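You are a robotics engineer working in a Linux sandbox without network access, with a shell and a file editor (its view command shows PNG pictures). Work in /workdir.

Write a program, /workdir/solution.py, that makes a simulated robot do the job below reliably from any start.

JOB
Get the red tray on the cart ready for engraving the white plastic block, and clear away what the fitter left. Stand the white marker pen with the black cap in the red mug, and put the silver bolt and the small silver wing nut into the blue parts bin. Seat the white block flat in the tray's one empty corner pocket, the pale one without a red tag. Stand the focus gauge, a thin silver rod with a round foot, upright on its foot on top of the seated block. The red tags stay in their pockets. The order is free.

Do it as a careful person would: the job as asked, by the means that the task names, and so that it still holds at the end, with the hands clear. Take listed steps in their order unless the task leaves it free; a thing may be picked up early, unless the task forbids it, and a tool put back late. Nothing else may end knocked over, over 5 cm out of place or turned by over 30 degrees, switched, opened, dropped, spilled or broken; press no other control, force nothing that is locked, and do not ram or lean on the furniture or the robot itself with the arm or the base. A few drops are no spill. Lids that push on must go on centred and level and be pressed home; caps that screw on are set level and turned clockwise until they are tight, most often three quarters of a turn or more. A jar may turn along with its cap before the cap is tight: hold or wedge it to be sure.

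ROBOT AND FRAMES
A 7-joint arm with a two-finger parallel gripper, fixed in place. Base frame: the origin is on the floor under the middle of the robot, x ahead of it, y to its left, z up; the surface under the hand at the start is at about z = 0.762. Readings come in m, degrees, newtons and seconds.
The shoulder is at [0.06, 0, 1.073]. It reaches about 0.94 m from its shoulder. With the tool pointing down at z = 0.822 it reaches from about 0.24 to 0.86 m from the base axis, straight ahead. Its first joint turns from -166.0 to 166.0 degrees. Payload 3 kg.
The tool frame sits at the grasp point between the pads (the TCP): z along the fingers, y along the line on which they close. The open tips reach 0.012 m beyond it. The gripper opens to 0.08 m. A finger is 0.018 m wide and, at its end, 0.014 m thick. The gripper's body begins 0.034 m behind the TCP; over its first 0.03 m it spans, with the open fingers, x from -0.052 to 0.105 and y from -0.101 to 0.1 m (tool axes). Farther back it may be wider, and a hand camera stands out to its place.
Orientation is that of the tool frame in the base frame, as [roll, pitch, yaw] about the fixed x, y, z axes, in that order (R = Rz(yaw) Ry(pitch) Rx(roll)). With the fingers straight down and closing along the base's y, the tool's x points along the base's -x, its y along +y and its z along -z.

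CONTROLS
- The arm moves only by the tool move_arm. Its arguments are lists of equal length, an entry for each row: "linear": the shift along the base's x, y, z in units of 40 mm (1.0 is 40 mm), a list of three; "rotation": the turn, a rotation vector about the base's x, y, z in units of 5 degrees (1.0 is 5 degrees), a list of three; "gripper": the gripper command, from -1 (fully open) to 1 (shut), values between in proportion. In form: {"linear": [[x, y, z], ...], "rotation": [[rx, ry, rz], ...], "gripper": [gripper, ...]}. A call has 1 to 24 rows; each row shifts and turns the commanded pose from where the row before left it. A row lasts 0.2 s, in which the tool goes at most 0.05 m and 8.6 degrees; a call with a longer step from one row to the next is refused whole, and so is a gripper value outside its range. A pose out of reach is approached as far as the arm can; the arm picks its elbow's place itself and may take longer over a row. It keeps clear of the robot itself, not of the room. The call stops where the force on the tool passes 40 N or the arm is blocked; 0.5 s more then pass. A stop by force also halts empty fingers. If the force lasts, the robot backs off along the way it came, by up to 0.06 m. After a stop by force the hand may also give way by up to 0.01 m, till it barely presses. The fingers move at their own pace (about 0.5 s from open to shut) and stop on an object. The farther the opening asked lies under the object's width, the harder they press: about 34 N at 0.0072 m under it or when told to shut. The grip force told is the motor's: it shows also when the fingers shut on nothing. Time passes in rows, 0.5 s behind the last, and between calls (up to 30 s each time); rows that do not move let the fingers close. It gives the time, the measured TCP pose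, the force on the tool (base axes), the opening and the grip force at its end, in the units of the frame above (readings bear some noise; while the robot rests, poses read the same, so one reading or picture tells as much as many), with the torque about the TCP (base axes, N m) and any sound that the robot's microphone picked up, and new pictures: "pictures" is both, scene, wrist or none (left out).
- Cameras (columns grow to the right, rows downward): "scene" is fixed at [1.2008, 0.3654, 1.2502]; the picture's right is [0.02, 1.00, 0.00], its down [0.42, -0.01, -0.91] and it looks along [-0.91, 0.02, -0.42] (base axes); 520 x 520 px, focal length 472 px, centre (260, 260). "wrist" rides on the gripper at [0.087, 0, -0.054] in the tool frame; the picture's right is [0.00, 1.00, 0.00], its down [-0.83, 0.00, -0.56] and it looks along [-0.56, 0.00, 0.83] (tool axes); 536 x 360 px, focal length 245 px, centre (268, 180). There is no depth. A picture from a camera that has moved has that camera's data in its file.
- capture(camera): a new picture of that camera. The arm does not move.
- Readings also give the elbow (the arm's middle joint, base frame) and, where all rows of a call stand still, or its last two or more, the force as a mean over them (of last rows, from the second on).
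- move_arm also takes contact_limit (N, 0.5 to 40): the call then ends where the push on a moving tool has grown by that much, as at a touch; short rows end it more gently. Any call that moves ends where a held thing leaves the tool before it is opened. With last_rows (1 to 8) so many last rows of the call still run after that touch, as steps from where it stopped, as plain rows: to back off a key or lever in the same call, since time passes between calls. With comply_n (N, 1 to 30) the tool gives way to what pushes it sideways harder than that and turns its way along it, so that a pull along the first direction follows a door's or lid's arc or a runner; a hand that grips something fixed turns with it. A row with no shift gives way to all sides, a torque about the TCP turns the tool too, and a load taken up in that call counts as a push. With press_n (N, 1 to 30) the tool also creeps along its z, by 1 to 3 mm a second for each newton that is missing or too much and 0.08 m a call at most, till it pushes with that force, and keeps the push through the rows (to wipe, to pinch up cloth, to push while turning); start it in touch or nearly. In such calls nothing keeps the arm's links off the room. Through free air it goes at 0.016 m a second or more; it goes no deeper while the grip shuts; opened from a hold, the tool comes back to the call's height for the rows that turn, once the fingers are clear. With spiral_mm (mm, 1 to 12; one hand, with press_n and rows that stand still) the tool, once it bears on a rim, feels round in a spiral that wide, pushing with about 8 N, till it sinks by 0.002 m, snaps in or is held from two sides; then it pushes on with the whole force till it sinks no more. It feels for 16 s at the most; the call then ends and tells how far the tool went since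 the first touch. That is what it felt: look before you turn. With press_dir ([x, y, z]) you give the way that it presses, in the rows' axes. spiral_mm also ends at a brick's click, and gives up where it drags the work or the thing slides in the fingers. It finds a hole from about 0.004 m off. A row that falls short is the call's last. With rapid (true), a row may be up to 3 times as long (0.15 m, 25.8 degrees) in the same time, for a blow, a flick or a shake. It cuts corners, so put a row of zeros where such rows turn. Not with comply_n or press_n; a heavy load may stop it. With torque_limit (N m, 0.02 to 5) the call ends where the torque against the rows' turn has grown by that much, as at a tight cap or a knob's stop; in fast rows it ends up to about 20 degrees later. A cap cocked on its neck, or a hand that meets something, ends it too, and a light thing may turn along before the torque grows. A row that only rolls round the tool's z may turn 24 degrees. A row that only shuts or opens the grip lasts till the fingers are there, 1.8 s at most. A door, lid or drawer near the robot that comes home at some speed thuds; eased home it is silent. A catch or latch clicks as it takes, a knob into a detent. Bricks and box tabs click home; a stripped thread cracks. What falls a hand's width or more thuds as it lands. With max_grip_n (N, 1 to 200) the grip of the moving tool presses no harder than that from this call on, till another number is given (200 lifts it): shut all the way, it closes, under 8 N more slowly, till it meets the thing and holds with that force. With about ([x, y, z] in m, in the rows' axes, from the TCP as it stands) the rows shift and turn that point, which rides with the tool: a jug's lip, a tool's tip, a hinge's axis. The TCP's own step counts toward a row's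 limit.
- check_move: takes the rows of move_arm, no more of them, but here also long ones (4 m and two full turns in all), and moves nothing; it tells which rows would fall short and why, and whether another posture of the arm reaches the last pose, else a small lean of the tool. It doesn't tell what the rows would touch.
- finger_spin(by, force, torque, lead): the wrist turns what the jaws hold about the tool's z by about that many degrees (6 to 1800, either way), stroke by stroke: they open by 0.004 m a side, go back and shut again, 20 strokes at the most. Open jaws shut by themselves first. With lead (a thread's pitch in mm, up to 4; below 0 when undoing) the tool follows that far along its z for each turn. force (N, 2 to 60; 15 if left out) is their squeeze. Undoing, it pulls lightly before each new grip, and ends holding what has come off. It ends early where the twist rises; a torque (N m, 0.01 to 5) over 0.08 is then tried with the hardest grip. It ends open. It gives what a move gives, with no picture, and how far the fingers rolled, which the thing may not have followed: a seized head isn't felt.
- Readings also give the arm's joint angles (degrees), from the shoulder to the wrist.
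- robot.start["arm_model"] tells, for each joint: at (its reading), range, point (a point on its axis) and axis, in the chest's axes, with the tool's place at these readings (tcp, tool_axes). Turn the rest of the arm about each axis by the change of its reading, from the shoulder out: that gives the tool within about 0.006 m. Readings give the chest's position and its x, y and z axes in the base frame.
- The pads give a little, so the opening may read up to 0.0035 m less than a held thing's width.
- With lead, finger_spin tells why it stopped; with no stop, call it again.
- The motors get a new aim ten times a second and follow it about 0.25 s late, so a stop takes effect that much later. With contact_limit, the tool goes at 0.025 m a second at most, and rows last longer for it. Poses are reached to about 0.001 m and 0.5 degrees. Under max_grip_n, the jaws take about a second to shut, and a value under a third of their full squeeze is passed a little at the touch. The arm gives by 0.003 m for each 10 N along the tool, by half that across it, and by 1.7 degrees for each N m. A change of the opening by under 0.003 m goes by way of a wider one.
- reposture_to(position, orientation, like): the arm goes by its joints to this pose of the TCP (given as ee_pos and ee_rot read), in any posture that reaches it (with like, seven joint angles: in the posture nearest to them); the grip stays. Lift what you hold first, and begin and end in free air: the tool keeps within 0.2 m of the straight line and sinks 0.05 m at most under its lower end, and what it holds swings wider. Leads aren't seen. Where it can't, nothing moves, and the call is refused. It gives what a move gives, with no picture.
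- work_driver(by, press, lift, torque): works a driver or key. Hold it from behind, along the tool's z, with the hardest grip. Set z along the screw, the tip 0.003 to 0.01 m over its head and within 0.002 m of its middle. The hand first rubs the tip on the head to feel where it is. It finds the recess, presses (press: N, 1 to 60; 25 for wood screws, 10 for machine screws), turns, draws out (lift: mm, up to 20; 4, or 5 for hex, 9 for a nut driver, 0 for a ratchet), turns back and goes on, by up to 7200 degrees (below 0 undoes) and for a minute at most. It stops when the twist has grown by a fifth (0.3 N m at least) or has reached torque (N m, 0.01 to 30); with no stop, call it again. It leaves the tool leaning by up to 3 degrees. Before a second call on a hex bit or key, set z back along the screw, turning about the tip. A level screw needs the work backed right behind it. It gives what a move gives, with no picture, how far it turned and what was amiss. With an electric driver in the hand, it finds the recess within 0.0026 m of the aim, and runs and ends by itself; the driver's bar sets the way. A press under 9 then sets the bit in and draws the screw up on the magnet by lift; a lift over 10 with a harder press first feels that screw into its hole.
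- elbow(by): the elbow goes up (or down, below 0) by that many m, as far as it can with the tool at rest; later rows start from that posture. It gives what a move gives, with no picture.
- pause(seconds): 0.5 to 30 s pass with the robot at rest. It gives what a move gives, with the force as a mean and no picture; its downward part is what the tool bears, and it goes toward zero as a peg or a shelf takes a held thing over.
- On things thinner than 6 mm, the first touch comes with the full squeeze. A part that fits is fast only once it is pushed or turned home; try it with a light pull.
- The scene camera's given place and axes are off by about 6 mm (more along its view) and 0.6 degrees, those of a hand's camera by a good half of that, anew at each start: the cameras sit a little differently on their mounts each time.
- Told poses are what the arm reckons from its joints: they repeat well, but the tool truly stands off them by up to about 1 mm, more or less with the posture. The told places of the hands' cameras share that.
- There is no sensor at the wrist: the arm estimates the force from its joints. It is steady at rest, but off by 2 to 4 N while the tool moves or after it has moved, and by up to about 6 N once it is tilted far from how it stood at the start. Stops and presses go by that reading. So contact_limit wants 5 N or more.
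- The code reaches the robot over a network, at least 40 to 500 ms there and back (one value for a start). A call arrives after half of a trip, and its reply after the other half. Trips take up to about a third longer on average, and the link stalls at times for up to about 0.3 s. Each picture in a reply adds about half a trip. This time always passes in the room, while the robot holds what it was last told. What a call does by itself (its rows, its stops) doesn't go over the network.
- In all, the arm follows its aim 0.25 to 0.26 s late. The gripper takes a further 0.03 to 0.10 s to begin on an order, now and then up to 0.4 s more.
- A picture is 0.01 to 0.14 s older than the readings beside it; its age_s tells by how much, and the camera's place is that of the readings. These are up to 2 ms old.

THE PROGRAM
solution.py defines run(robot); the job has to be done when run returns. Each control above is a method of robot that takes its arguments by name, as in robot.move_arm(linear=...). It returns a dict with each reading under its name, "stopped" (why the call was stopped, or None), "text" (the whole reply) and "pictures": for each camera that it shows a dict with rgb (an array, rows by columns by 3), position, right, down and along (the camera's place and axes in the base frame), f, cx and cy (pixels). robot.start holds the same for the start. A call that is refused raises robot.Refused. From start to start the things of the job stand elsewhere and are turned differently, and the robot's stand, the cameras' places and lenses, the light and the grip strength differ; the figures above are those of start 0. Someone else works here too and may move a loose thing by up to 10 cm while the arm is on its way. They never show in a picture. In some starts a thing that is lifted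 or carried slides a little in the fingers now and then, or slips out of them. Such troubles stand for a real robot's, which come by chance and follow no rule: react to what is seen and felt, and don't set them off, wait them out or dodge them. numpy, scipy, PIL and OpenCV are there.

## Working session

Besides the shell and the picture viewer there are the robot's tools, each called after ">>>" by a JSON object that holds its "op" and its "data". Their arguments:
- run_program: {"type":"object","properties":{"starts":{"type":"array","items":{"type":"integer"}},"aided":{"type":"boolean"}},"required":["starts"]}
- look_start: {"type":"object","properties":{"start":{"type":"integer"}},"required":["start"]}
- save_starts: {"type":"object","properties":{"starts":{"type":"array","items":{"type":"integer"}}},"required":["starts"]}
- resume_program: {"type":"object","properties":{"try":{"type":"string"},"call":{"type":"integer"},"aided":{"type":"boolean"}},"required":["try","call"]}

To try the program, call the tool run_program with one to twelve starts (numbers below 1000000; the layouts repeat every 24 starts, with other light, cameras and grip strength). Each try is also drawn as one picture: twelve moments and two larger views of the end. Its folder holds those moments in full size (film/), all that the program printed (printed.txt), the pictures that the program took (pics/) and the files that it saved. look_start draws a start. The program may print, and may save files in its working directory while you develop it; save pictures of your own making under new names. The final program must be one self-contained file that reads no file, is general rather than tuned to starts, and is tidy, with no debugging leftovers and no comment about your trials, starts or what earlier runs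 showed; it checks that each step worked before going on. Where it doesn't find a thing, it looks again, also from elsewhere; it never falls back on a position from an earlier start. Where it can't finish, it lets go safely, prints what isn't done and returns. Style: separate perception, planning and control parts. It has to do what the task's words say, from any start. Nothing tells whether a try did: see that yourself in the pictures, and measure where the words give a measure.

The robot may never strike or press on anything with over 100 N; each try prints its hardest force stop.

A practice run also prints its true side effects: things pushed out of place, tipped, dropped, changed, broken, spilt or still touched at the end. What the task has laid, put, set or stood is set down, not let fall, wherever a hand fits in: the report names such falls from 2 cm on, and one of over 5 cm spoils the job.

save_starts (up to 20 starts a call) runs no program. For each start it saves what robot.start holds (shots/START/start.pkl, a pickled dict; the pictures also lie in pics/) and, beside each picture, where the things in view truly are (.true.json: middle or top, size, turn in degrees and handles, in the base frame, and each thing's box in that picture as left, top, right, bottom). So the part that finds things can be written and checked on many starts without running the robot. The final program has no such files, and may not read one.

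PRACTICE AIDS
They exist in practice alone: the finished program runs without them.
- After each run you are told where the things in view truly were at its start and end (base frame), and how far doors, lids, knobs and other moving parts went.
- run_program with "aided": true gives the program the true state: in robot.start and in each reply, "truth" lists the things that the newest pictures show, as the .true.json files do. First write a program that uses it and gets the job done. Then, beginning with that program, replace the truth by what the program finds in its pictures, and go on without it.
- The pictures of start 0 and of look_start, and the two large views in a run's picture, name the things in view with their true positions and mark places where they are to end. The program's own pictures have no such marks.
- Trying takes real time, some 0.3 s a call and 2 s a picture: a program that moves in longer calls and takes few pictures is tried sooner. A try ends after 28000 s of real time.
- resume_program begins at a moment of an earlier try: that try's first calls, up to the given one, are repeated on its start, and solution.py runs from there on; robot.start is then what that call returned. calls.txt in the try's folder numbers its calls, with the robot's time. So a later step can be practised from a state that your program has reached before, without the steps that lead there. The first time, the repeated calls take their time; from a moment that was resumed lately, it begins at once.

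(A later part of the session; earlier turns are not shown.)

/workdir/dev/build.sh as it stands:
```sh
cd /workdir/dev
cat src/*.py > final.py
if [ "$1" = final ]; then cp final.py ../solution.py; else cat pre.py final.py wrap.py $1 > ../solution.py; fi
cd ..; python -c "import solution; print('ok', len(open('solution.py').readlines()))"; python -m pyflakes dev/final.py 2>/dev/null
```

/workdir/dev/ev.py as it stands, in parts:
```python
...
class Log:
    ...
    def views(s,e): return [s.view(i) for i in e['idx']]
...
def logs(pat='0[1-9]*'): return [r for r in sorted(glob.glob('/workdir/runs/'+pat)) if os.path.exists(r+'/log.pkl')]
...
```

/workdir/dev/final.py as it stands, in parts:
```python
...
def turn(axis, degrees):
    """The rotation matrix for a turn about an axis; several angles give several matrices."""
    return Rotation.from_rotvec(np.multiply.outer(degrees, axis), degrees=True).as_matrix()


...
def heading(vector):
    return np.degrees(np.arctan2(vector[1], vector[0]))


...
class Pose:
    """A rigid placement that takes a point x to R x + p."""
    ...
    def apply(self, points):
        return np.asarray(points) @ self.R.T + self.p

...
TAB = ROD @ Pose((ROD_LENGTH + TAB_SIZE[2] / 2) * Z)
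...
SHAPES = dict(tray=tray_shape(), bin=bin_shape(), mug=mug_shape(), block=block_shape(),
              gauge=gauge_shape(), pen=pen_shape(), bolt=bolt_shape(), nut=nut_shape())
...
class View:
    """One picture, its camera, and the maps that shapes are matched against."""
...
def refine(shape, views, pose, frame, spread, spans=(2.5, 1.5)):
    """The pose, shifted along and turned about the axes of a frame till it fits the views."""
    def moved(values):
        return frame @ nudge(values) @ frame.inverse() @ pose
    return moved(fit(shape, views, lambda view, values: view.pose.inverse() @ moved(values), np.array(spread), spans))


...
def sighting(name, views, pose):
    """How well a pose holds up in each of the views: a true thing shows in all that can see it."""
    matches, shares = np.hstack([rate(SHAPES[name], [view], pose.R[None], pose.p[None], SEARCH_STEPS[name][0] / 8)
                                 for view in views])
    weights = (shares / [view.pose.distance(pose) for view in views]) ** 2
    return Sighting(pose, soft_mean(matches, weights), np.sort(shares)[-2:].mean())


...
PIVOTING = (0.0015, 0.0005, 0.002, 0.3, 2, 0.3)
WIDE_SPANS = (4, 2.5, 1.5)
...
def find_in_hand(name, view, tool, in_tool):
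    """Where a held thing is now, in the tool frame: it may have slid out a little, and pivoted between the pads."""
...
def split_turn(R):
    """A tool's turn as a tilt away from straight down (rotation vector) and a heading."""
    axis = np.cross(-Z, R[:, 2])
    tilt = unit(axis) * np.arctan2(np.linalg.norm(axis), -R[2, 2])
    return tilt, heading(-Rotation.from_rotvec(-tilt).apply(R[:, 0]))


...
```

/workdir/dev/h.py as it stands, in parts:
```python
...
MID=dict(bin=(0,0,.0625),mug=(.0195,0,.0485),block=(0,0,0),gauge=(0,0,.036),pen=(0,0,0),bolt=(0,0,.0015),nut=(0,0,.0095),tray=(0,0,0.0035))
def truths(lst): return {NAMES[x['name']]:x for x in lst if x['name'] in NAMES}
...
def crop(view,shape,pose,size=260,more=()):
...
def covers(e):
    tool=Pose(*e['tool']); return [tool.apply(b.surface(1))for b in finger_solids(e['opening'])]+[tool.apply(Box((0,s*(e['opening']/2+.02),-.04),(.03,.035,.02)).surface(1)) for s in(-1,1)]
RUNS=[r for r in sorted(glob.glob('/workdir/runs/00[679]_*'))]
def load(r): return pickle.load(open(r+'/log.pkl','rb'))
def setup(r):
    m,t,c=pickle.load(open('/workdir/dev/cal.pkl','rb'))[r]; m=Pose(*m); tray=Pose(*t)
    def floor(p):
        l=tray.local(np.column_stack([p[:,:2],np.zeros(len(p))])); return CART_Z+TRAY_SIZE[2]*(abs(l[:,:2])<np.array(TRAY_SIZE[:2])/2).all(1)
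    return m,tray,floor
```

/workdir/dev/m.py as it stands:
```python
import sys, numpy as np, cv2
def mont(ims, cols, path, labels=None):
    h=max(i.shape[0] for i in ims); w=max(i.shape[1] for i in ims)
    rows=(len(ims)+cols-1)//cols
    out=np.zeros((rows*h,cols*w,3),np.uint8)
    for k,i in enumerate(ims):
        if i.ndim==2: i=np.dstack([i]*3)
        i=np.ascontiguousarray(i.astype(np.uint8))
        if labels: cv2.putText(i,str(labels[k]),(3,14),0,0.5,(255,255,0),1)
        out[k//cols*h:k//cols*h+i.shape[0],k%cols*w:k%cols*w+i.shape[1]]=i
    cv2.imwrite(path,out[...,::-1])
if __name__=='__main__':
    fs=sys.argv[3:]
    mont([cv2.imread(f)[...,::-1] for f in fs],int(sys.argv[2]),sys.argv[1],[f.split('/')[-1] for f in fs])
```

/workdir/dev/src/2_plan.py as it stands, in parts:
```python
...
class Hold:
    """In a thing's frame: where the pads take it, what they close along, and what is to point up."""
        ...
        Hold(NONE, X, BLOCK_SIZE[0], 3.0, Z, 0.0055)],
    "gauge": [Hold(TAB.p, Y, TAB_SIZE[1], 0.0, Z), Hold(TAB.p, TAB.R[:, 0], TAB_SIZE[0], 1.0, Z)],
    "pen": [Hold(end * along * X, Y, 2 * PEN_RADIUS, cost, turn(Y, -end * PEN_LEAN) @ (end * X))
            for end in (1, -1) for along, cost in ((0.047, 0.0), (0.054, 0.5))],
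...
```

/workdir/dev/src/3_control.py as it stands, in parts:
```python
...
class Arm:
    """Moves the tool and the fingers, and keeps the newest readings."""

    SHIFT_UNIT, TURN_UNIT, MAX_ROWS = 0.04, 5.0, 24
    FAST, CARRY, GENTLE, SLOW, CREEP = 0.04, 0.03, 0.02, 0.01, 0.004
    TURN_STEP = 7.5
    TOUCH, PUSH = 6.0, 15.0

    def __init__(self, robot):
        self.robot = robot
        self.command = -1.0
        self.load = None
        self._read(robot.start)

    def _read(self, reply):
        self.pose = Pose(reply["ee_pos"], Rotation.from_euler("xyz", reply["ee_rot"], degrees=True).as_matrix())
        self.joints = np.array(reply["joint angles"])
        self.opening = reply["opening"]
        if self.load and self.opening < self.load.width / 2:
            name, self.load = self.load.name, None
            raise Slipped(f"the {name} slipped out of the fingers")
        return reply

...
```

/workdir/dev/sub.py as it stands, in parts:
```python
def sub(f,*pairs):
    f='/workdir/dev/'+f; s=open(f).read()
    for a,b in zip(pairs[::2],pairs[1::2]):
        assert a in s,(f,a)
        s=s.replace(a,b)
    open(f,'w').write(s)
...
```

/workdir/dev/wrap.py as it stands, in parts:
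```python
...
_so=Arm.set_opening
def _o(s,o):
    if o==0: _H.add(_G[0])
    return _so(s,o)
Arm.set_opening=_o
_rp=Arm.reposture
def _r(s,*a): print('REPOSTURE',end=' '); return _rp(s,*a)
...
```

>>> {"op": "run_program", "data": {"starts": [26,30,31,32,33,34,35,36], "aided": true}}

```text
start 26: the program ran to its end; ended at 477 s after 391 calls; force stops 0; side effects: none; picture: runs/015_start26/film.png
truly, at the start (base frame, m): marker pen middle [0.332, 0.597, 0.778], turned -45.0 degrees; red mug middle [0.128, 0.637, 0.811], turned -137.0 degrees; bolt middle [0.586, 0.601, 0.778], turned -45.0 degrees; parts bin middle [0.67, 0.133, 0.824], turned 34.0 degrees; wing nut middle [0.451, 0.74, 0.779], turned -45.0 degrees; white plastic block middle [0.363, 0.456, 0.769], turned -9.0 degrees; red tray corner pocket top [0.504, 0.48, 0.766], turned -42.0 degrees; focus gauge middle [0.328, 0.386, 0.798], turned 74.0 degrees
truly, at the end (base frame, m): marker pen middle [0.153, 0.643, 0.833], turned -32.0 degrees; red mug middle [0.128, 0.637, 0.811], turned -137.0 degrees; parts bin middle [0.67, 0.133, 0.824], turned 34.0 degrees; white plastic block middle [0.505, 0.48, 0.773], turned -41.0 degrees; red tray corner pocket top [0.504, 0.48, 0.766], turned -41.0 degrees; focus gauge middle [0.506, 0.48, 0.817], turned 75.0 degrees; red tag blank middle [0.541, 0.521, 0.768], turned -41.0 degrees; red tag blank middle [0.592, 0.579, 0.768], turned -42.0 degrees; red tag blank middle [0.479, 0.576, 0.768], turned -41.0 degrees; red tag blank middle [0.443, 0.535, 0.768], turned -41.0 degrees; red tag blank middle [0.53, 0.634, 0.768], turned -41.0 degrees; red tag blank middle [0.628, 0.62, 0.768], turned -41.0 degrees; red tray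 middle [0.474, 0.632, 0.765], turned -41.0 degrees; red tag blank middle [0.567, 0.675, 0.768], turned -41.0 degrees; red tag blank middle [0.417, 0.631, 0.768], turned -41.0 degrees; red tag blank middle [0.381, 0.589, 0.768], turned -41.0 degrees
pocket [ 0.6 -0.7  0.1] <bin 0.68 e3><mug 0.34 e1><block 0.75 e1><pen 0.67 e2><gauge 0.55 e1><bolt 0.38 e1><nut 0.42 e1>
PICK bolt w9 p10 <bolt 0.36 e3 t7>
PICK nut w37 p-18 <nut 0.25 e2 t50>
PICK pen w18 p-25 (hand pen d4.7 a2.6 e1>5)<pen 0.59 e4 t90>
PICK block w44 p18 (hand block d0.0 a0.0 e1>1)<block 0.82 e1>
PICK gauge w7 p0 (hand gauge d2.3 a0.0 e1>3)<gauge 0.42 e1>All done.
pics 63 cpu 55 MB 349

start 30: the program ran to its end; ended at 512 s after 391 calls; force stops 0; side effects: none; picture: runs/015_start30/film.png
truly, at the start (base frame, m): marker pen middle [0.657, 0.087, 0.778], turned -90.0 degrees; red mug middle [0.382, 0.265, 0.811], turned 159.0 degrees; bolt middle [0.839, -0.089, 0.778], turned -90.0 degrees; parts bin middle [0.391, -0.392, 0.824], turned 162.0 degrees; wing nut middle [0.842, 0.105, 0.779], turned -90.0 degrees; white plastic block middle [0.478, -0.207, 0.769], turned -86.0 degrees; red tray corner pocket top [0.696, -0.117, 0.766], turned -87.0 degrees; focus gauge middle [0.323, 0.027, 0.798], turned 27.0 degrees
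truly, at the end (base frame, m): marker pen middle [0.399, 0.271, 0.833], turned -90.0 degrees; red mug middle [0.382, 0.265, 0.811], turned 159.0 degrees; parts bin middle [0.391, -0.392, 0.824], turned 162.0 degrees; white plastic block middle [0.697, -0.117, 0.773], turned -86.0 degrees; red tray corner pocket top [0.696, -0.117, 0.766], turned -87.0 degrees; focus gauge middle [0.696, -0.117, 0.817], turned 30.0 degrees; red tag blank middle [0.751, -0.114, 0.768], turned -87.0 degrees; red tag blank middle [0.691, -0.035, 0.768], turned -87.0 degrees; red tag blank middle [0.746, -0.032, 0.768], turned -87.0 degrees; red tag blank middle [0.828, -0.109, 0.768], turned -87.0 degrees; red tag blank middle [0.823, -0.027, 0.768], turned -87.0 degrees; red tray middle [0.782, 0.012, 0.765], turned -87.0 degrees; red tag blank middle [0.883, -0.106, 0.768], turned -87.0 degrees; red tag blank middle [0.686, 0.047, 0.768], turned -87.0 degrees; red tag blank middle [0.741, 0.051, 0.768], turned -87.0 degrees; red tag blank middle [0.878, -0.024, 0.768], turned -87.0 degrees
pocket [ 0.3 -0.4  0. ] <bin 0.71 e2><mug 0.37 e1><block 0.71 e1><pen 0.68 e2><gauge 0.44 e0><bolt 0.49 e1><nut 0.42 e1>
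PICK bolt w9 p10 <bolt 0.39 e3>
PICK nut w37 p0 <nut 0.23 e1 t97>
PICK pen w18 p33 (hand pen d0.0 a0.0 e1>1)<pen 0.56 e2 t88>
PICK block w44 p0 (hand block d0.0 a0.0 e0>0)<block 0.79 e1>
PICK gauge w7 p25 (hand gauge d0.0 a0.0 e1>1)<gauge 0.41 e1>All done.
pics 63 cpu 57 MB 351

start 31: the program ran to its end; ended at 543 s after 512 calls; force stops 0; side effects: none; picture: runs/015_start31/film.png
truly, at the start (base frame, m): marker pen middle [0.367, 0.562, 0.778], turned -45.0 degrees; red mug middle [0.058, 0.493, 0.811], turned -162.0 degrees; bolt middle [0.621, 0.566, 0.778], turned -45.0 degrees; parts bin middle [0.508, 0.173, 0.824], turned 127.0 degrees; wing nut middle [0.486, 0.705, 0.779], turned -45.0 degrees; white plastic block middle [0.36, 0.35, 0.769], turned -5.0 degrees; red tray corner pocket top [0.54, 0.445, 0.766], turned -42.0 degrees; focus gauge middle [0.303, 0.292, 0.798], turned 124.0 degrees
truly, at the end (base frame, m): marker pen middle [0.076, 0.486, 0.833], turned -88.0 degrees; red mug middle [0.058, 0.493, 0.811], turned -162.0 degrees; bolt middle [0.562, 0.234, 0.773], turned -88.0 degrees; parts bin middle [0.508, 0.173, 0.824], turned 127.0 degrees; white plastic block middle [0.54, 0.445, 0.773], turned -41.0 degrees; red tray corner pocket top [0.54, 0.445, 0.766], turned -41.0 degrees; focus gauge middle [0.541, 0.444, 0.817], turned 120.0 degrees; red tag blank middle [0.576, 0.486, 0.768], turned -41.0 degrees; red tag blank middle [0.478, 0.499, 0.768], turned -41.0 degrees; red tag blank middle [0.515, 0.541, 0.768], turned -41.0 degrees; red tag blank middle [0.627, 0.543, 0.768], turned -42.0 degrees; red tag blank middle [0.566, 0.598, 0.768], turned -41.0 degrees; red tray middle [0.509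, 0.597, 0.765], turned -41.0 degrees; red tag blank middle [0.664, 0.585, 0.768], turned -42.0 degrees; red tag blank middle [0.416, 0.553, 0.768], turned -42.0 degrees; red tag blank middle [0.453, 0.595, 0.768], turned -41.0 degrees
pocket [ 0.1 -0.3  0. ] <bin 0.68 e2><mug 0.36 e1><block 0.78 e1><pen 0.67 e2><gauge 0.57 e1><bolt 0.34 e1><nut 0.35 e1>
PICK bolt w9 p10 <bolt 0.43 e3>
PICK nut w37 p10 the nut slipped out of the fingers
<gauge 0.55 e1><nut 0.15 e116 t107><nut 0.18 e116 t102><nut 0.46 e2 t111><nut 0.42 e2 t111>
PICK nut w37 p0 the nut slipped out of the fingers
<gauge 0.56 e1><nut 0.36 e1><nut 0.31 e1>
PICK pen w18 p33 (hand pen d0.0 a0.0 e2>2)<pen 0.57 e5 t90>
PICK block w44 p-10 (hand block d0.0 a0.0 e1>1)<block 0.80 e1>
PICK gauge w7 p18 (hand gauge d0.0 a0.0 e1>1)<gauge 0.40 e1>All done.
pics 85 cpu 78 MB 349

start 32: the program ran to its end; ended at 502 s after 384 calls; force stops 0; side effects: none; picture: runs/015_start32/film.png
truly, at the start (base frame, m): marker pen middle [0.367, 0.562, 0.778], turned -45.0 degrees; red mug middle [0.082, 0.439, 0.811], turned -45.0 degrees; bolt middle [0.621, 0.566, 0.778], turned -45.0 degrees; parts bin middle [0.525, 0.036, 0.824], turned 66.0 degrees; wing nut middle [0.486, 0.705, 0.779], turned -45.0 degrees; white plastic block middle [0.429, 0.257, 0.769], turned 34.0 degrees; red tray corner pocket top [0.54, 0.445, 0.766], turned -42.0 degrees; focus gauge middle [0.227, 0.327, 0.798], turned -116.0 degrees; nut middle [0.466, 0.115, 0.77], turned 157.0 degrees; nut middle [0.453, 0.087, 0.77], turned 169.0 degrees; nut middle [0.496, 0.1, 0.77], turned -156.0 degrees; red tag blank middle [0.478, 0.499, 0.768], turned -42.0 degrees; nut middle [0.484, 0.073, 0.77], turned 165.0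 degrees; nut middle [0.439, 0.057, 0.77], turned 159.0 degrees; nut middle [0.471, 0.044, 0.77], turned 175.0 degrees; nut middle [0.432, 0.03, 0.77], turned -171.0 degrees
truly, at the end (base frame, m): marker pen middle [0.058, 0.461, 0.833], turned -44.0 degrees; red mug middle [0.082, 0.439, 0.811], turned -45.0 degrees; parts bin middle [0.525, 0.036, 0.824], turned 66.0 degrees; white plastic block middle [0.539, 0.445, 0.773], turned -41.0 degrees; red tray corner pocket top [0.54, 0.445, 0.766], turned -41.0 degrees; focus gauge middle [0.539, 0.446, 0.817], turned -120.0 degrees; red tag blank middle [0.576, 0.486, 0.768], turned -41.0 degrees; red tag blank middle [0.627, 0.544, 0.768], turned -41.0 degrees; red tag blank middle [0.515, 0.541, 0.768], turned -41.0 degrees; red tag blank middle [0.478, 0.499, 0.768], turned -41.0 degrees; red tag blank middle [0.566, 0.598, 0.768], turned -41.0 degrees; red tag blank middle [0.664, 0.585, 0.768], turned -41.0 degrees; red tray middle [0.509, 0.597, 0.765], turned -41.0 degrees; red tag blank middle [0.602, 0.639, 0.768], turned -41.0 degrees; red tag blank middle [0.453, 0.595, 0.768], turned -41.0 degrees; red tag blank middle [0.416, 0.554, 0.768], turned -41.0 degrees
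pocket [-0.2 -0.7  0. ] <bin 0.68 e3><mug 0.43 e1><block 0.76 e1><pen 0.69 e2><gauge 0.50 e0><bolt 0.38 e1><nut 0.36 e1>
PICK bolt w9 p10 <bolt 0.35 e3>
PICK nut w37 p10 <nut 0.31 e1 t89>
PICK pen w18 p33 (hand pen d0.0 a0.0 e1>1)<pen 0.50 e2 t90>
PICK block w44 p-18 (hand block d0.0 a0.0 e0>0)<block 0.78 e1>
PICK gauge w7 p0 (hand gauge d0.0 a0.0 e1>1)<gauge 0.37 e1>All done.
pics 63 cpu 56 MB 348

start 33: the program ran to its end; ended at 567 s after 401 calls; force stops 0; side effects: none; picture: runs/015_start33/film.png
truly, at the start (base frame, m): marker pen middle [0.527, -0.403, 0.778], turned -135.0 degrees; red mug middle [0.485, -0.083, 0.811], turned -42.0 degrees; bolt middle [0.531, -0.656, 0.778], turned -135.0 degrees; parts bin middle [0.094, -0.647, 0.824], turned 138.0 degrees; wing nut middle [0.67, -0.521, 0.779], turned -135.0 degrees; white plastic block middle [0.218, -0.513, 0.769], turned 110.0 degrees; red tray corner pocket top [0.41, -0.575, 0.766], turned -131.0 degrees; focus gauge middle [0.289, -0.278, 0.798], turned 102.0 degrees
truly, at the end (base frame, m): marker pen middle [0.479, -0.061, 0.833], turned -133.0 degrees; red mug middle [0.485, -0.083, 0.811], turned -42.0 degrees; parts bin middle [0.094, -0.647, 0.824], turned 138.0 degrees; white plastic block middle [0.409, -0.574, 0.773], turned 49.0 degrees; red tray corner pocket top [0.41, -0.575, 0.766], turned -131.0 degrees; focus gauge middle [0.409, -0.576, 0.817], turned 90.0 degrees; red tag blank middle [0.464, -0.513, 0.768], turned -131.0 degrees; red tag blank middle [0.451, -0.612, 0.768], turned -131.0 degrees; red tag blank middle [0.505, -0.55, 0.768], turned -131.0 degrees; red tag blank middle [0.519, -0.452, 0.768], turned -131.0 degrees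; red tag blank middle [0.509, -0.663, 0.768], turned -131.0 degrees; red tray middle [0.562, -0.544, 0.765], turned -131.0 degrees; red tag blank middle [0.562, -0.6, 0.768], turned -133.0 degrees; red tag blank middle [0.56, -0.488, 0.768], turned -131.0 degrees; red tag blank middle [0.55, -0.699, 0.768], turned -131.0 degrees; red tag blank middle [0.618, -0.539, 0.768], turned -131.0 degrees
pocket [-1.6 -0.3  0. ] <bin 0.70 e2><mug 0.35 e1><block 0.77 e1><pen 0.67 e1><gauge 0.57 e1><bolt 0.37 e2><nut 0.30 e1>
PICK bolt w9 p-10 <bolt 0.27 e6>
PICK nut w37 p-10 <nut 0.16 e22 t50><nut 0.21 e9 t7>
PICK pen w18 p33 (hand pen d0.0 a0.0 e2>2)<pen 0.51 e2 t90>
PICK block w72 p25 (hand block d0.6 a2.9 e2>2)<block 0.78 e1>
PICK gauge w7 p0 (hand gauge d3.1 a0.0 e2>3)<gauge 0.41 e1>All done.
pics 66 cpu 58 MB 347

start 34: the program ran to its end; ended at 466 s after 380 calls; force stops 0; side effects: none; picture: runs/015_start34/film.png
truly, at the start (base frame, m): marker pen middle [0.657, 0.138, 0.778], turned -90.0 degrees; red mug middle [0.396, 0.308, 0.811], turned 92.0 degrees; bolt middle [0.839, -0.039, 0.778], turned -90.0 degrees; parts bin middle [0.532, -0.322, 0.824], turned -176.0 degrees; wing nut middle [0.842, 0.155, 0.779], turned -90.0 degrees; white plastic block middle [0.507, 0.038, 0.769], turned -111.0 degrees; red tray corner pocket top [0.696, -0.067, 0.766], turned -87.0 degrees; focus gauge middle [0.436, 0.016, 0.798], turned -40.0 degrees
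truly, at the end (base frame, m): marker pen middle [0.396, 0.302, 0.832], turned -88.0 degrees; red mug middle [0.396, 0.308, 0.811], turned 92.0 degrees; bolt middle [0.508, -0.244, 0.773], turned -36.0 degrees; parts bin middle [0.532, -0.322, 0.824], turned -176.0 degrees; white plastic block middle [0.696, -0.067, 0.773], turned -87.0 degrees; red tray corner pocket top [0.696, -0.067, 0.766], turned -86.0 degrees; focus gauge middle [0.695, -0.066, 0.817], turned -45.0 degrees; red tag blank middle [0.751, -0.064, 0.768], turned -86.0 degrees; red tag blank middle [0.691, 0.015, 0.768], turned -86.0 degrees; red tag blank middle [0.746, 0.018, 0.768], turned -86.0 degrees; red tag blank middle [0.828, -0.059, 0.768], turned -87.0 degrees; red tag blank middle [0.823, 0.023, 0.768], turned -86.0 degrees; red tray middle [0.782, 0.062, 0.765], turned -86.0 degrees; red tag blank middle [0.883, -0.056, 0.768], turned -86.0 degrees; red tag blank middle [0.686, 0.097, 0.768], turned -86.0 degrees; red tag blank middle [0.741, 0.101, 0.768], turned -86.0 degrees
pocket [-0.1  0.1  0.2] <bin 0.69 e4><mug 0.33 e1><block 0.70 e1><pen 0.60 e1><gauge 0.55 e1><bolt 0.41 e1><nut 0.34 e1>
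PICK bolt w9 p10 <bolt 0.35 e4>
PICK nut w37 p0 <nut 0.26 e2 t94>
PICK pen w18 p33 (hand pen d0.0 a0.0 e1>1)<pen 0.56 e2 t90>
PICK block w44 p10 (hand block d0.0 a0.0 e1>1)<block 0.78 e1>
PICK gauge w7 p0 (hand gauge d2.6 a0.0 e0>2)<gauge 0.39 e0>All done.
pics 63 cpu 55 MB 348

start 35: the program ran to its end; ended at 549 s after 473 calls; force stops 0; side effects: none; picture: runs/015_start35/film.png
truly, at the start (base frame, m): marker pen middle [0.332, 0.597, 0.778], turned -45.0 degrees; red mug middle [0.175, 0.317, 0.811], turned 146.0 degrees; bolt middle [0.586, 0.601, 0.778], turned -45.0 degrees; parts bin middle [0.487, 0.159, 0.824], turned -57.0 degrees; wing nut middle [0.451, 0.74, 0.779], turned -45.0 degrees; white plastic block middle [0.284, 0.39, 0.769], turned 172.0 degrees; red tray corner pocket top [0.504, 0.48, 0.766], turned -42.0 degrees; focus gauge middle [0.336, 0.199, 0.798], turned 91.0 degrees; nut middle [0.498, 0.184, 0.77], turned 47.0 degrees; nut middle [0.557, 0.15, 0.77], turned 81.0 degrees; nut middle [0.541, 0.174, 0.77], turned 42.0 degrees; nut middle [0.523, 0.2, 0.77], turned 52.0 degrees; nut middle [0.48, 0.21, 0.77], turned 81.0 degrees; nut middle [0.586, 0.167, 0.77], turned 34.0 degrees; nut middle [0.506, 0.224, 0.77], turned 63.0 degrees; nut middle [0.569, 0.193, 0.77], turned 47.0 degrees
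truly, at the end (base frame, m): marker pen middle [0.184, 0.295, 0.833], turned -109.0 degrees; red mug middle [0.175, 0.317, 0.811], turned 146.0 degrees; parts bin middle [0.487, 0.159, 0.824], turned -57.0 degrees; white plastic block middle [0.506, 0.481, 0.773], turned 139.0 degrees; red tray corner pocket top [0.504, 0.48, 0.766], turned -41.0 degrees; focus gauge middle [0.516, 0.484, 0.817], turned 94.0 degrees; red tag blank middle [0.443, 0.535, 0.768], turned -41.0 degrees; red tag blank middle [0.541, 0.521, 0.768], turned -41.0 degrees; red tag blank middle [0.479, 0.576, 0.768], turned -41.0 degrees; red tag blank middle [0.592, 0.579, 0.768], turned -41.0 degrees; red tag blank middle [0.381, 0.589, 0.768], turned -41.0 degrees; red tray middle [0.474, 0.632, 0.765], turned -41.0 degrees; red tag blank middle [0.53, 0.634, 0.768], turned -41.0 degrees; red tag blank middle [0.417, 0.631, 0.768], turned -41.0 degrees; red tag blank middle [0.628, 0.62, 0.768], turned -41.0 degrees; red tag blank middle [0.468, 0.688, 0.768], turned -41.0 degrees
pocket [0.7 0.6 0. ] <bin 0.74 e1><mug 0.32 e1><block 0.72 e1><pen 0.63 e2><gauge 0.50 e0><bolt 0.44 e1><nut 0.39 e1>
PICK bolt w9 p10 the bolt slipped out of the fingers
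<gauge 0.49 e1><bolt 0.14 e53><bolt 0.15 e332><bolt 0.39 e6>
PICK nut w37 p-18 <nut 0.26 e5>
PICK pen w18 p33 (hand pen d0.0 a0.0 e1>1)<pen 0.64 e4 t90>
PICK block w44 p-10 (hand block d0.0 a0.0 e1>1)<block 0.81 e1>
PICK gauge w7 p18 the fingers missed the gauge
<gauge 0.49 e1>
PICK gauge w12 p18 (hand gauge d10.3 a10.4 e1>4)<gauge 0.39 e1>All done.
pics 77 cpu 69 MB 351

start 36: the program ran to its end; ended at 475 s after 395 calls; force stops 0; side effects: none; picture: runs/015_start36/film.png
truly, at the start (base frame, m): marker pen middle [0.607, 0.087, 0.778], turned -90.0 degrees; red mug middle [0.313, 0.312, 0.811], turned 95.0 degrees; bolt middle [0.789, -0.089, 0.778], turned -90.0 degrees; parts bin middle [0.405, -0.325, 0.824], turned 16.0 degrees; wing nut middle [0.792, 0.105, 0.779], turned -90.0 degrees; white plastic block middle [0.623, -0.26, 0.769], turned 128.0 degrees; red tray corner pocket top [0.646, -0.117, 0.766], turned -87.0 degrees; focus gauge middle [0.41, 0.049, 0.798], turned -58.0 degrees
truly, at the end (base frame, m): marker pen middle [0.31, 0.305, 0.832], turned -73.0 degrees; red mug middle [0.313, 0.312, 0.811], turned 95.0 degrees; parts bin middle [0.405, -0.325, 0.824], turned 16.0 degrees; white plastic block middle [0.646, -0.12, 0.773], turned 93.0 degrees; red tray corner pocket top [0.646, -0.117, 0.766], turned -87.0 degrees; focus gauge middle [0.645, -0.12, 0.817], turned -60.0 degrees; red tag blank middle [0.641, -0.035, 0.768], turned -87.0 degrees; red tag blank middle [0.701, -0.114, 0.768], turned -87.0 degrees; red tag blank middle [0.696, -0.032, 0.768], turned -87.0 degrees; red tag blank middle [0.778, -0.109, 0.768], turned -87.0 degrees; red tag blank middle [0.636, 0.047, 0.768], turned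 -87.0 degrees; red tray middle [0.732, 0.012, 0.765], turned -87.0 degrees; red tag blank middle [0.773, -0.027, 0.768], turned -87.0 degrees; red tag blank middle [0.691, 0.051, 0.768], turned -87.0 degrees; red tag blank middle [0.833, -0.106, 0.768], turned -87.0 degrees; red tag blank middle [0.768, 0.055, 0.768], turned -87.0 degrees
pocket [-0.3 -0.7  0.2] <bin 0.69 e3><mug 0.39 e1><block 0.73 e1><pen 0.58 e1><gauge 0.44 e1><bolt 0.44 e1><nut 0.33 e2>
PICK bolt w9 p10 <bolt 0.34 e1>
PICK nut w37 p0 <nut 0.44 e1>
PICK pen w18 p33 (hand pen d0.0 a0.0 e1>1)<pen 0.52 e2 t90>
PICK block w44 p0 (hand block d0.0 a0.0 e1>1)<block 0.77 e1>
PICK gauge w7 p0 (hand gauge d0.0 a0.0 e1>1)<gauge 0.40 e0>All done.
pics 63 cpu 56 MB 347
```

```bash
cd /workdir/dev; export OMP_NUM_THREADS=1 OPENBLAS_NUM_THREADS=1; python ev.py 015_start35; grep -n "" ../runs/015_start35/calls.txt | sed -n '395,440p' | cut -c1-220
```

```text
0:tray-tray 1:insp-bin 2:insp-mug 3:insp-block 4:insp-pen 5:insp-gauge 6:insp-bolt 7:insp-nut 16:insp-gauge 17:insp-bolt 18:insp-bolt 19:insp-bolt 28:insp-nut 34:hand-pen 38:insp-pen 44:hand-block 49:insp-block 54:insp-gauge 59:hand-gauge 63:insp-gauge
395:395 462.8 s move_arm
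396:396 463.9 s elbow
397:397 464.9 s pause
398:398 465.0 s capture
399:399 467.1 s check_move
400:400 467.1 s check_move
401:401 468.1 s move_arm
402:402 468.2 s check_move
403:403 473.4 s move_arm
404:404 474.6 s elbow
405:405 475.6 s pause
406:406 475.7 s capture
407:407 477.5 s move_arm
408:408 478.5 s pause
409:409 478.6 s capture
410:410 479.8 s move_arm
411:411 481.4 s move_arm
412:412 482.4 s move_arm
413:413 483.4 s move_arm
414:414 484.8 s move_arm
415:415 484.9 s check_move
416:416 485.1 s check_move
417:417 487.9 s move_arm
418:418 488.9 s pause
419:419 489.0 s capture
420:420 489.2 s check_move
421:421 489.3 s check_move
422:422 492.5 s move_arm
423:423 493.6 s pause
424:424 493.7 s capture
425:425 493.9 s check_move
426:426 494.0 s check_move
427:427 499.4 s move_arm
428:428 502.0 s move_arm
429:429 503.1 s elbow
430:430 504.4 s pause
431:431 504.4 s capture
432:432 508.4 s check_move
433:433 508.5 s check_move
434:434 509.5 s move_arm
435:435 509.6 s check_move
436:436 511.8 s move_arm
437:437 512.8 s pause
438:438 512.9 s capture
439:439 514.5 s move_arm
440:440 515.6 s pause
```

```bash
cd /workdir/dev; export OMP_NUM_THREADS=1 OPENBLAS_NUM_THREADS=1; cat > t.py <<'EOF'
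from ev import *
L=Log('015_start35'); ims=[];lab=[]
for i in (53,58,59,63):
    e=L.events[i]
    for v in L.views(e)[:1]:
        if e['kind']=='hand':
            for k in('prior','result'): ims.append(crop(v,SHAPES['gauge'],v.tool@Pose(*e[k]),330)); lab.append(f'{i} {k} %.2f'%sighting('gauge',[View(L.pics[e['idx'][0]]['picture'],L.mount,covers(L.pics[e['idx'][0]]))],v.tool@Pose(*e[k])).score)
            print(e['truth']['gauge'])
        else: ims.append(crop(v,SHAPES['gauge'],Pose(*e['things']['gauge']),330)); lab.append(f"{i} {e['kind']} {e['name']}"); print(e['truth']['gauge']['yaw'],heading(e['things']['gauge'][1][:,0]),v.tool.p,split_turn(v.tool.R))
mont(ims,5,'a.png',lab)
EOF
python t.py
```

```text
91.0 84.56560758630376 [0.3364 0.1947 0.873 ] (array([-0.24432493, -0.19751747,  0.        ]), np.float64(129.5683230805775))
91.0 84.6247791896436 [0.3346 0.1952 0.8727] (array([-0.11020408, -0.29792035,  0.        ]), np.float64(159.70000000000002))
{'name': 'focus gauge', 'centre': [0.506, 0.482, 0.853], 'size': [0.026, 0.026, 0.072], 'yaw': 95.0, 'tilt': 6, 'foot_top_z': [0.815, 0.89]}
94.0 74.97692223183235 [0.5276 0.4689 0.927 ] (array([-0.0702595 , -0.12469605,  0.        ]), np.float64(149.90716809093956))
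```

View /workdir/dev/a.png

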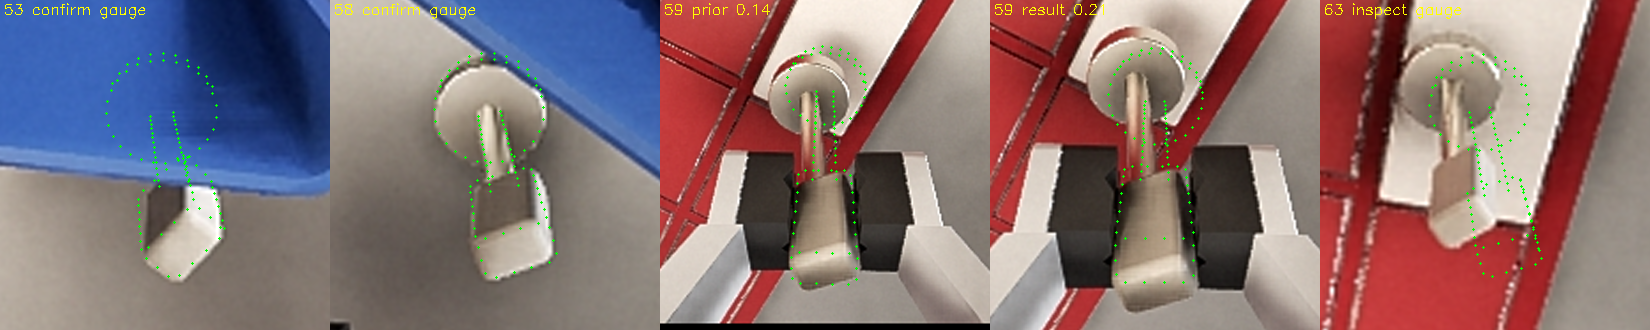

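```bash
cd /workdir/dev; export OMP_NUM_THREADS=1 OPENBLAS_NUM_THREADS=1; cat > t_hand2.py <<'EOF'
from ev import *
import h
for a in sys.argv[2:]: exec(a,vars(h))
n=sys.argv[1]; C=[]
for r in RUNS:
    m,tray,floor=setup(r)
    for e in load(r):
        if e['load'] and e['tag'] in(['over '+n] if n=='pen' else ['over '+n,'near '+n]) and n in truths(e['truth']):
            C.append((r.split('start')[1]+e['tag'][0],e,m,Pose(*e['load'][1:3])@Pose({'block':.0075,'pen':.009}.get(n,0)*Z),truths(e['truth'])[n]))
for r in logs():
    L=Log(r)
    for i,e in enumerate(L.events):
        if e['kind']=='hand' and e['name']==n: C.append((f"{L.name[1:3]}s{L.name.split('start')[1]}:{i}",L.pics[e['idx'][0]],L.mount,Pose(*e['prior']),e['truth'][n]))
R=[];ims=[];lab=[]
for tag,e,m,prior,T in C:
    v=View(e['picture'],m,covers(e)); v.rgb=e['picture']['rgb']; v.tool=Pose(*e['tool'])
    res=find_in_hand(n,v,v.tool,prior)
    def er(p):
        P=v.tool@p; return np.linalg.norm(P.apply(MID[n])-T['centre'])*1000, abs(np.degrees(np.arccos(np.clip(P.R[2,2],-1,1)))-T['tilt'])
    sc=lambda p:sighting(n,[v],refine(SHAPES[n],[v],v.tool@p,v.tool,PIVOTING,WIDE_SPANS)).score
    R.append((*er(prior),*er(res),sc(prior),sc(res),e['opening']*1000)); ims.append(crop(v,SHAPES[n],v.tool@res,260)); lab.append(tag+' %.0f/%.0f>%.0f/%.0f %.2f>%.2f o%.1f'%R[-1])
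R=np.array(R); print(n,len(R),'prior/res q50,90,100',np.quantile(R[:,:4],[.5,.9,1],axis=0).T.round(1).tolist(),'score',np.quantile(R[:,5],[0,.1,.5]).round(2),'opening',np.quantile(R[:,6],[0,.1,.5,1]).round(1))
o=np.argsort(-(R[:,2]+R[:,3]+R[:,0]+R[:,1]))[:12]; print('\n'.join(lab[k] for k in o)); mont([ims[k] for k in o],6,f'w_{n}.png',[lab[k] for k in o])
EOF
python t_hand2.py gauge
```

```text
gauge 48 prior/res q50,90,100 [[0.9, 4.0, 9.7], [0.3, 2.6, 10.8], [1.3, 5.3, 8.6], [0.3, 3.0, 10.8]] score [0.18 0.24 0.39] opening [ 7.   7.3  7.6 13.3]
10s9:76 6/11>6/11 0.27>0.27 o7.2
12s46:68 5/8>5/8 0.21>0.21 o7.0
10s9:71 10/3>9/0 0.24>0.24 o7.2
14s46:118 7/4>7/4 0.21>0.21 o10.9
11n 3/3>7/2 0.11>0.18 o7.6
15s35:59 1/6>4/4 0.16>0.24 o13.3
11s11:81 5/2>5/2 0.42>0.46 o7.6
11o 3/2>5/1 0.38>0.43 o7.6
11s21:60 3/1>3/1 0.25>0.25 o7.0
10s0:83 2/1>2/3 0.37>0.38 o7.5
12s37:72 1/1>3/1 0.41>0.44 o7.7
15s33:52 2/1>3/1 0.38>0.40 o7.6
```

View /workdir/dev/w_gauge.png

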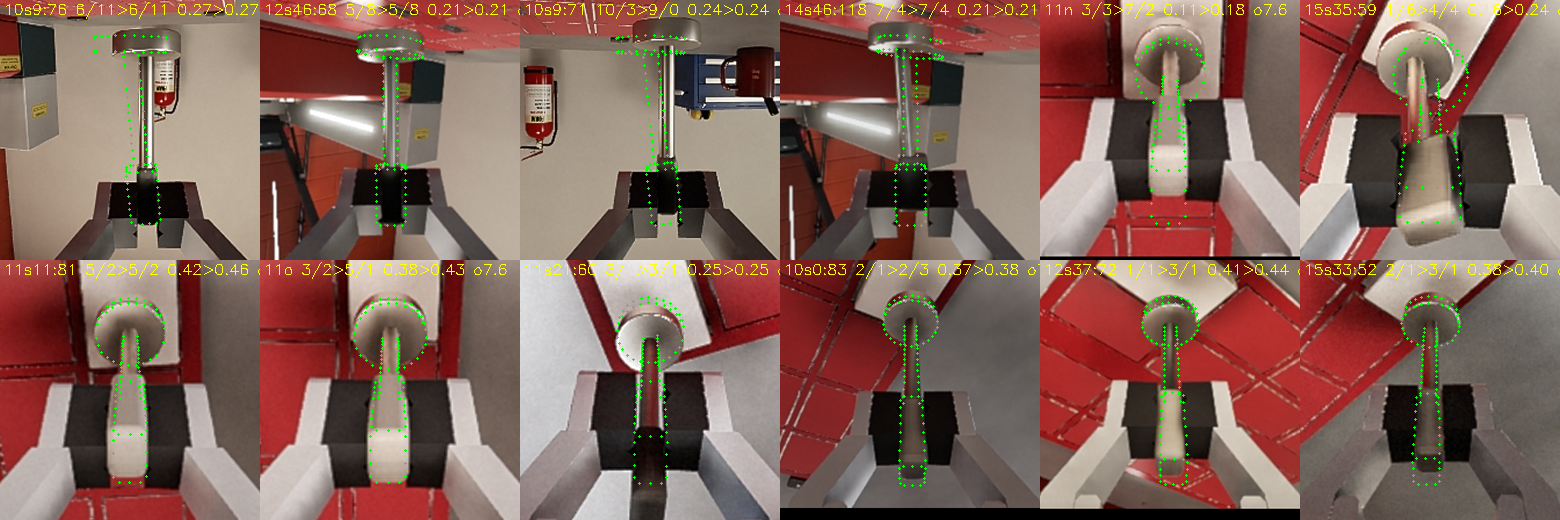

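```bash
cd /workdir/dev; export OMP_NUM_THREADS=1 OPENBLAS_NUM_THREADS=1; python - <<'EOF'
from sub import *
sub('src/2_plan.py','''TAB_SIZE[0], 1.0, Z)],
''','''0.011, 1.0, Z)] + [
        Hold(TAB.p, turn(Z, across) @ Y, 0.011, 1.2, Z) for across in (30, -30, 60, -60)],
''')
sub('src/3_control.py','if self.load and self.opening < self.load.width / 2:','if self.load and self.opening < self.EMPTY:','    TOUCH, PUSH = 6.0, 15.0\n','    TOUCH, PUSH = 6.0, 15.0\n    EMPTY = 0.003\n')
sub('wrap.py','_rp=Arm.reposture','''_rd=Arm._read
def _rr(s,reply):
    if s.load and reply['opening']<s.load.width-.002: print(f"(open {s.load.width*1000:.1f}>{reply['opening']*1000:.1f} {reply.get('stopped')})",end='')
    return _rd(s,reply)
Arm._read=_rr
_rp=Arm.reposture''','''    return _so(s,o)
''','''    _so(s,o)
    if o==0: print(f'g{s.opening*1000:.1f} ',end='')
''')
EOF
sh build.sh
```

```text
ok 1791
```

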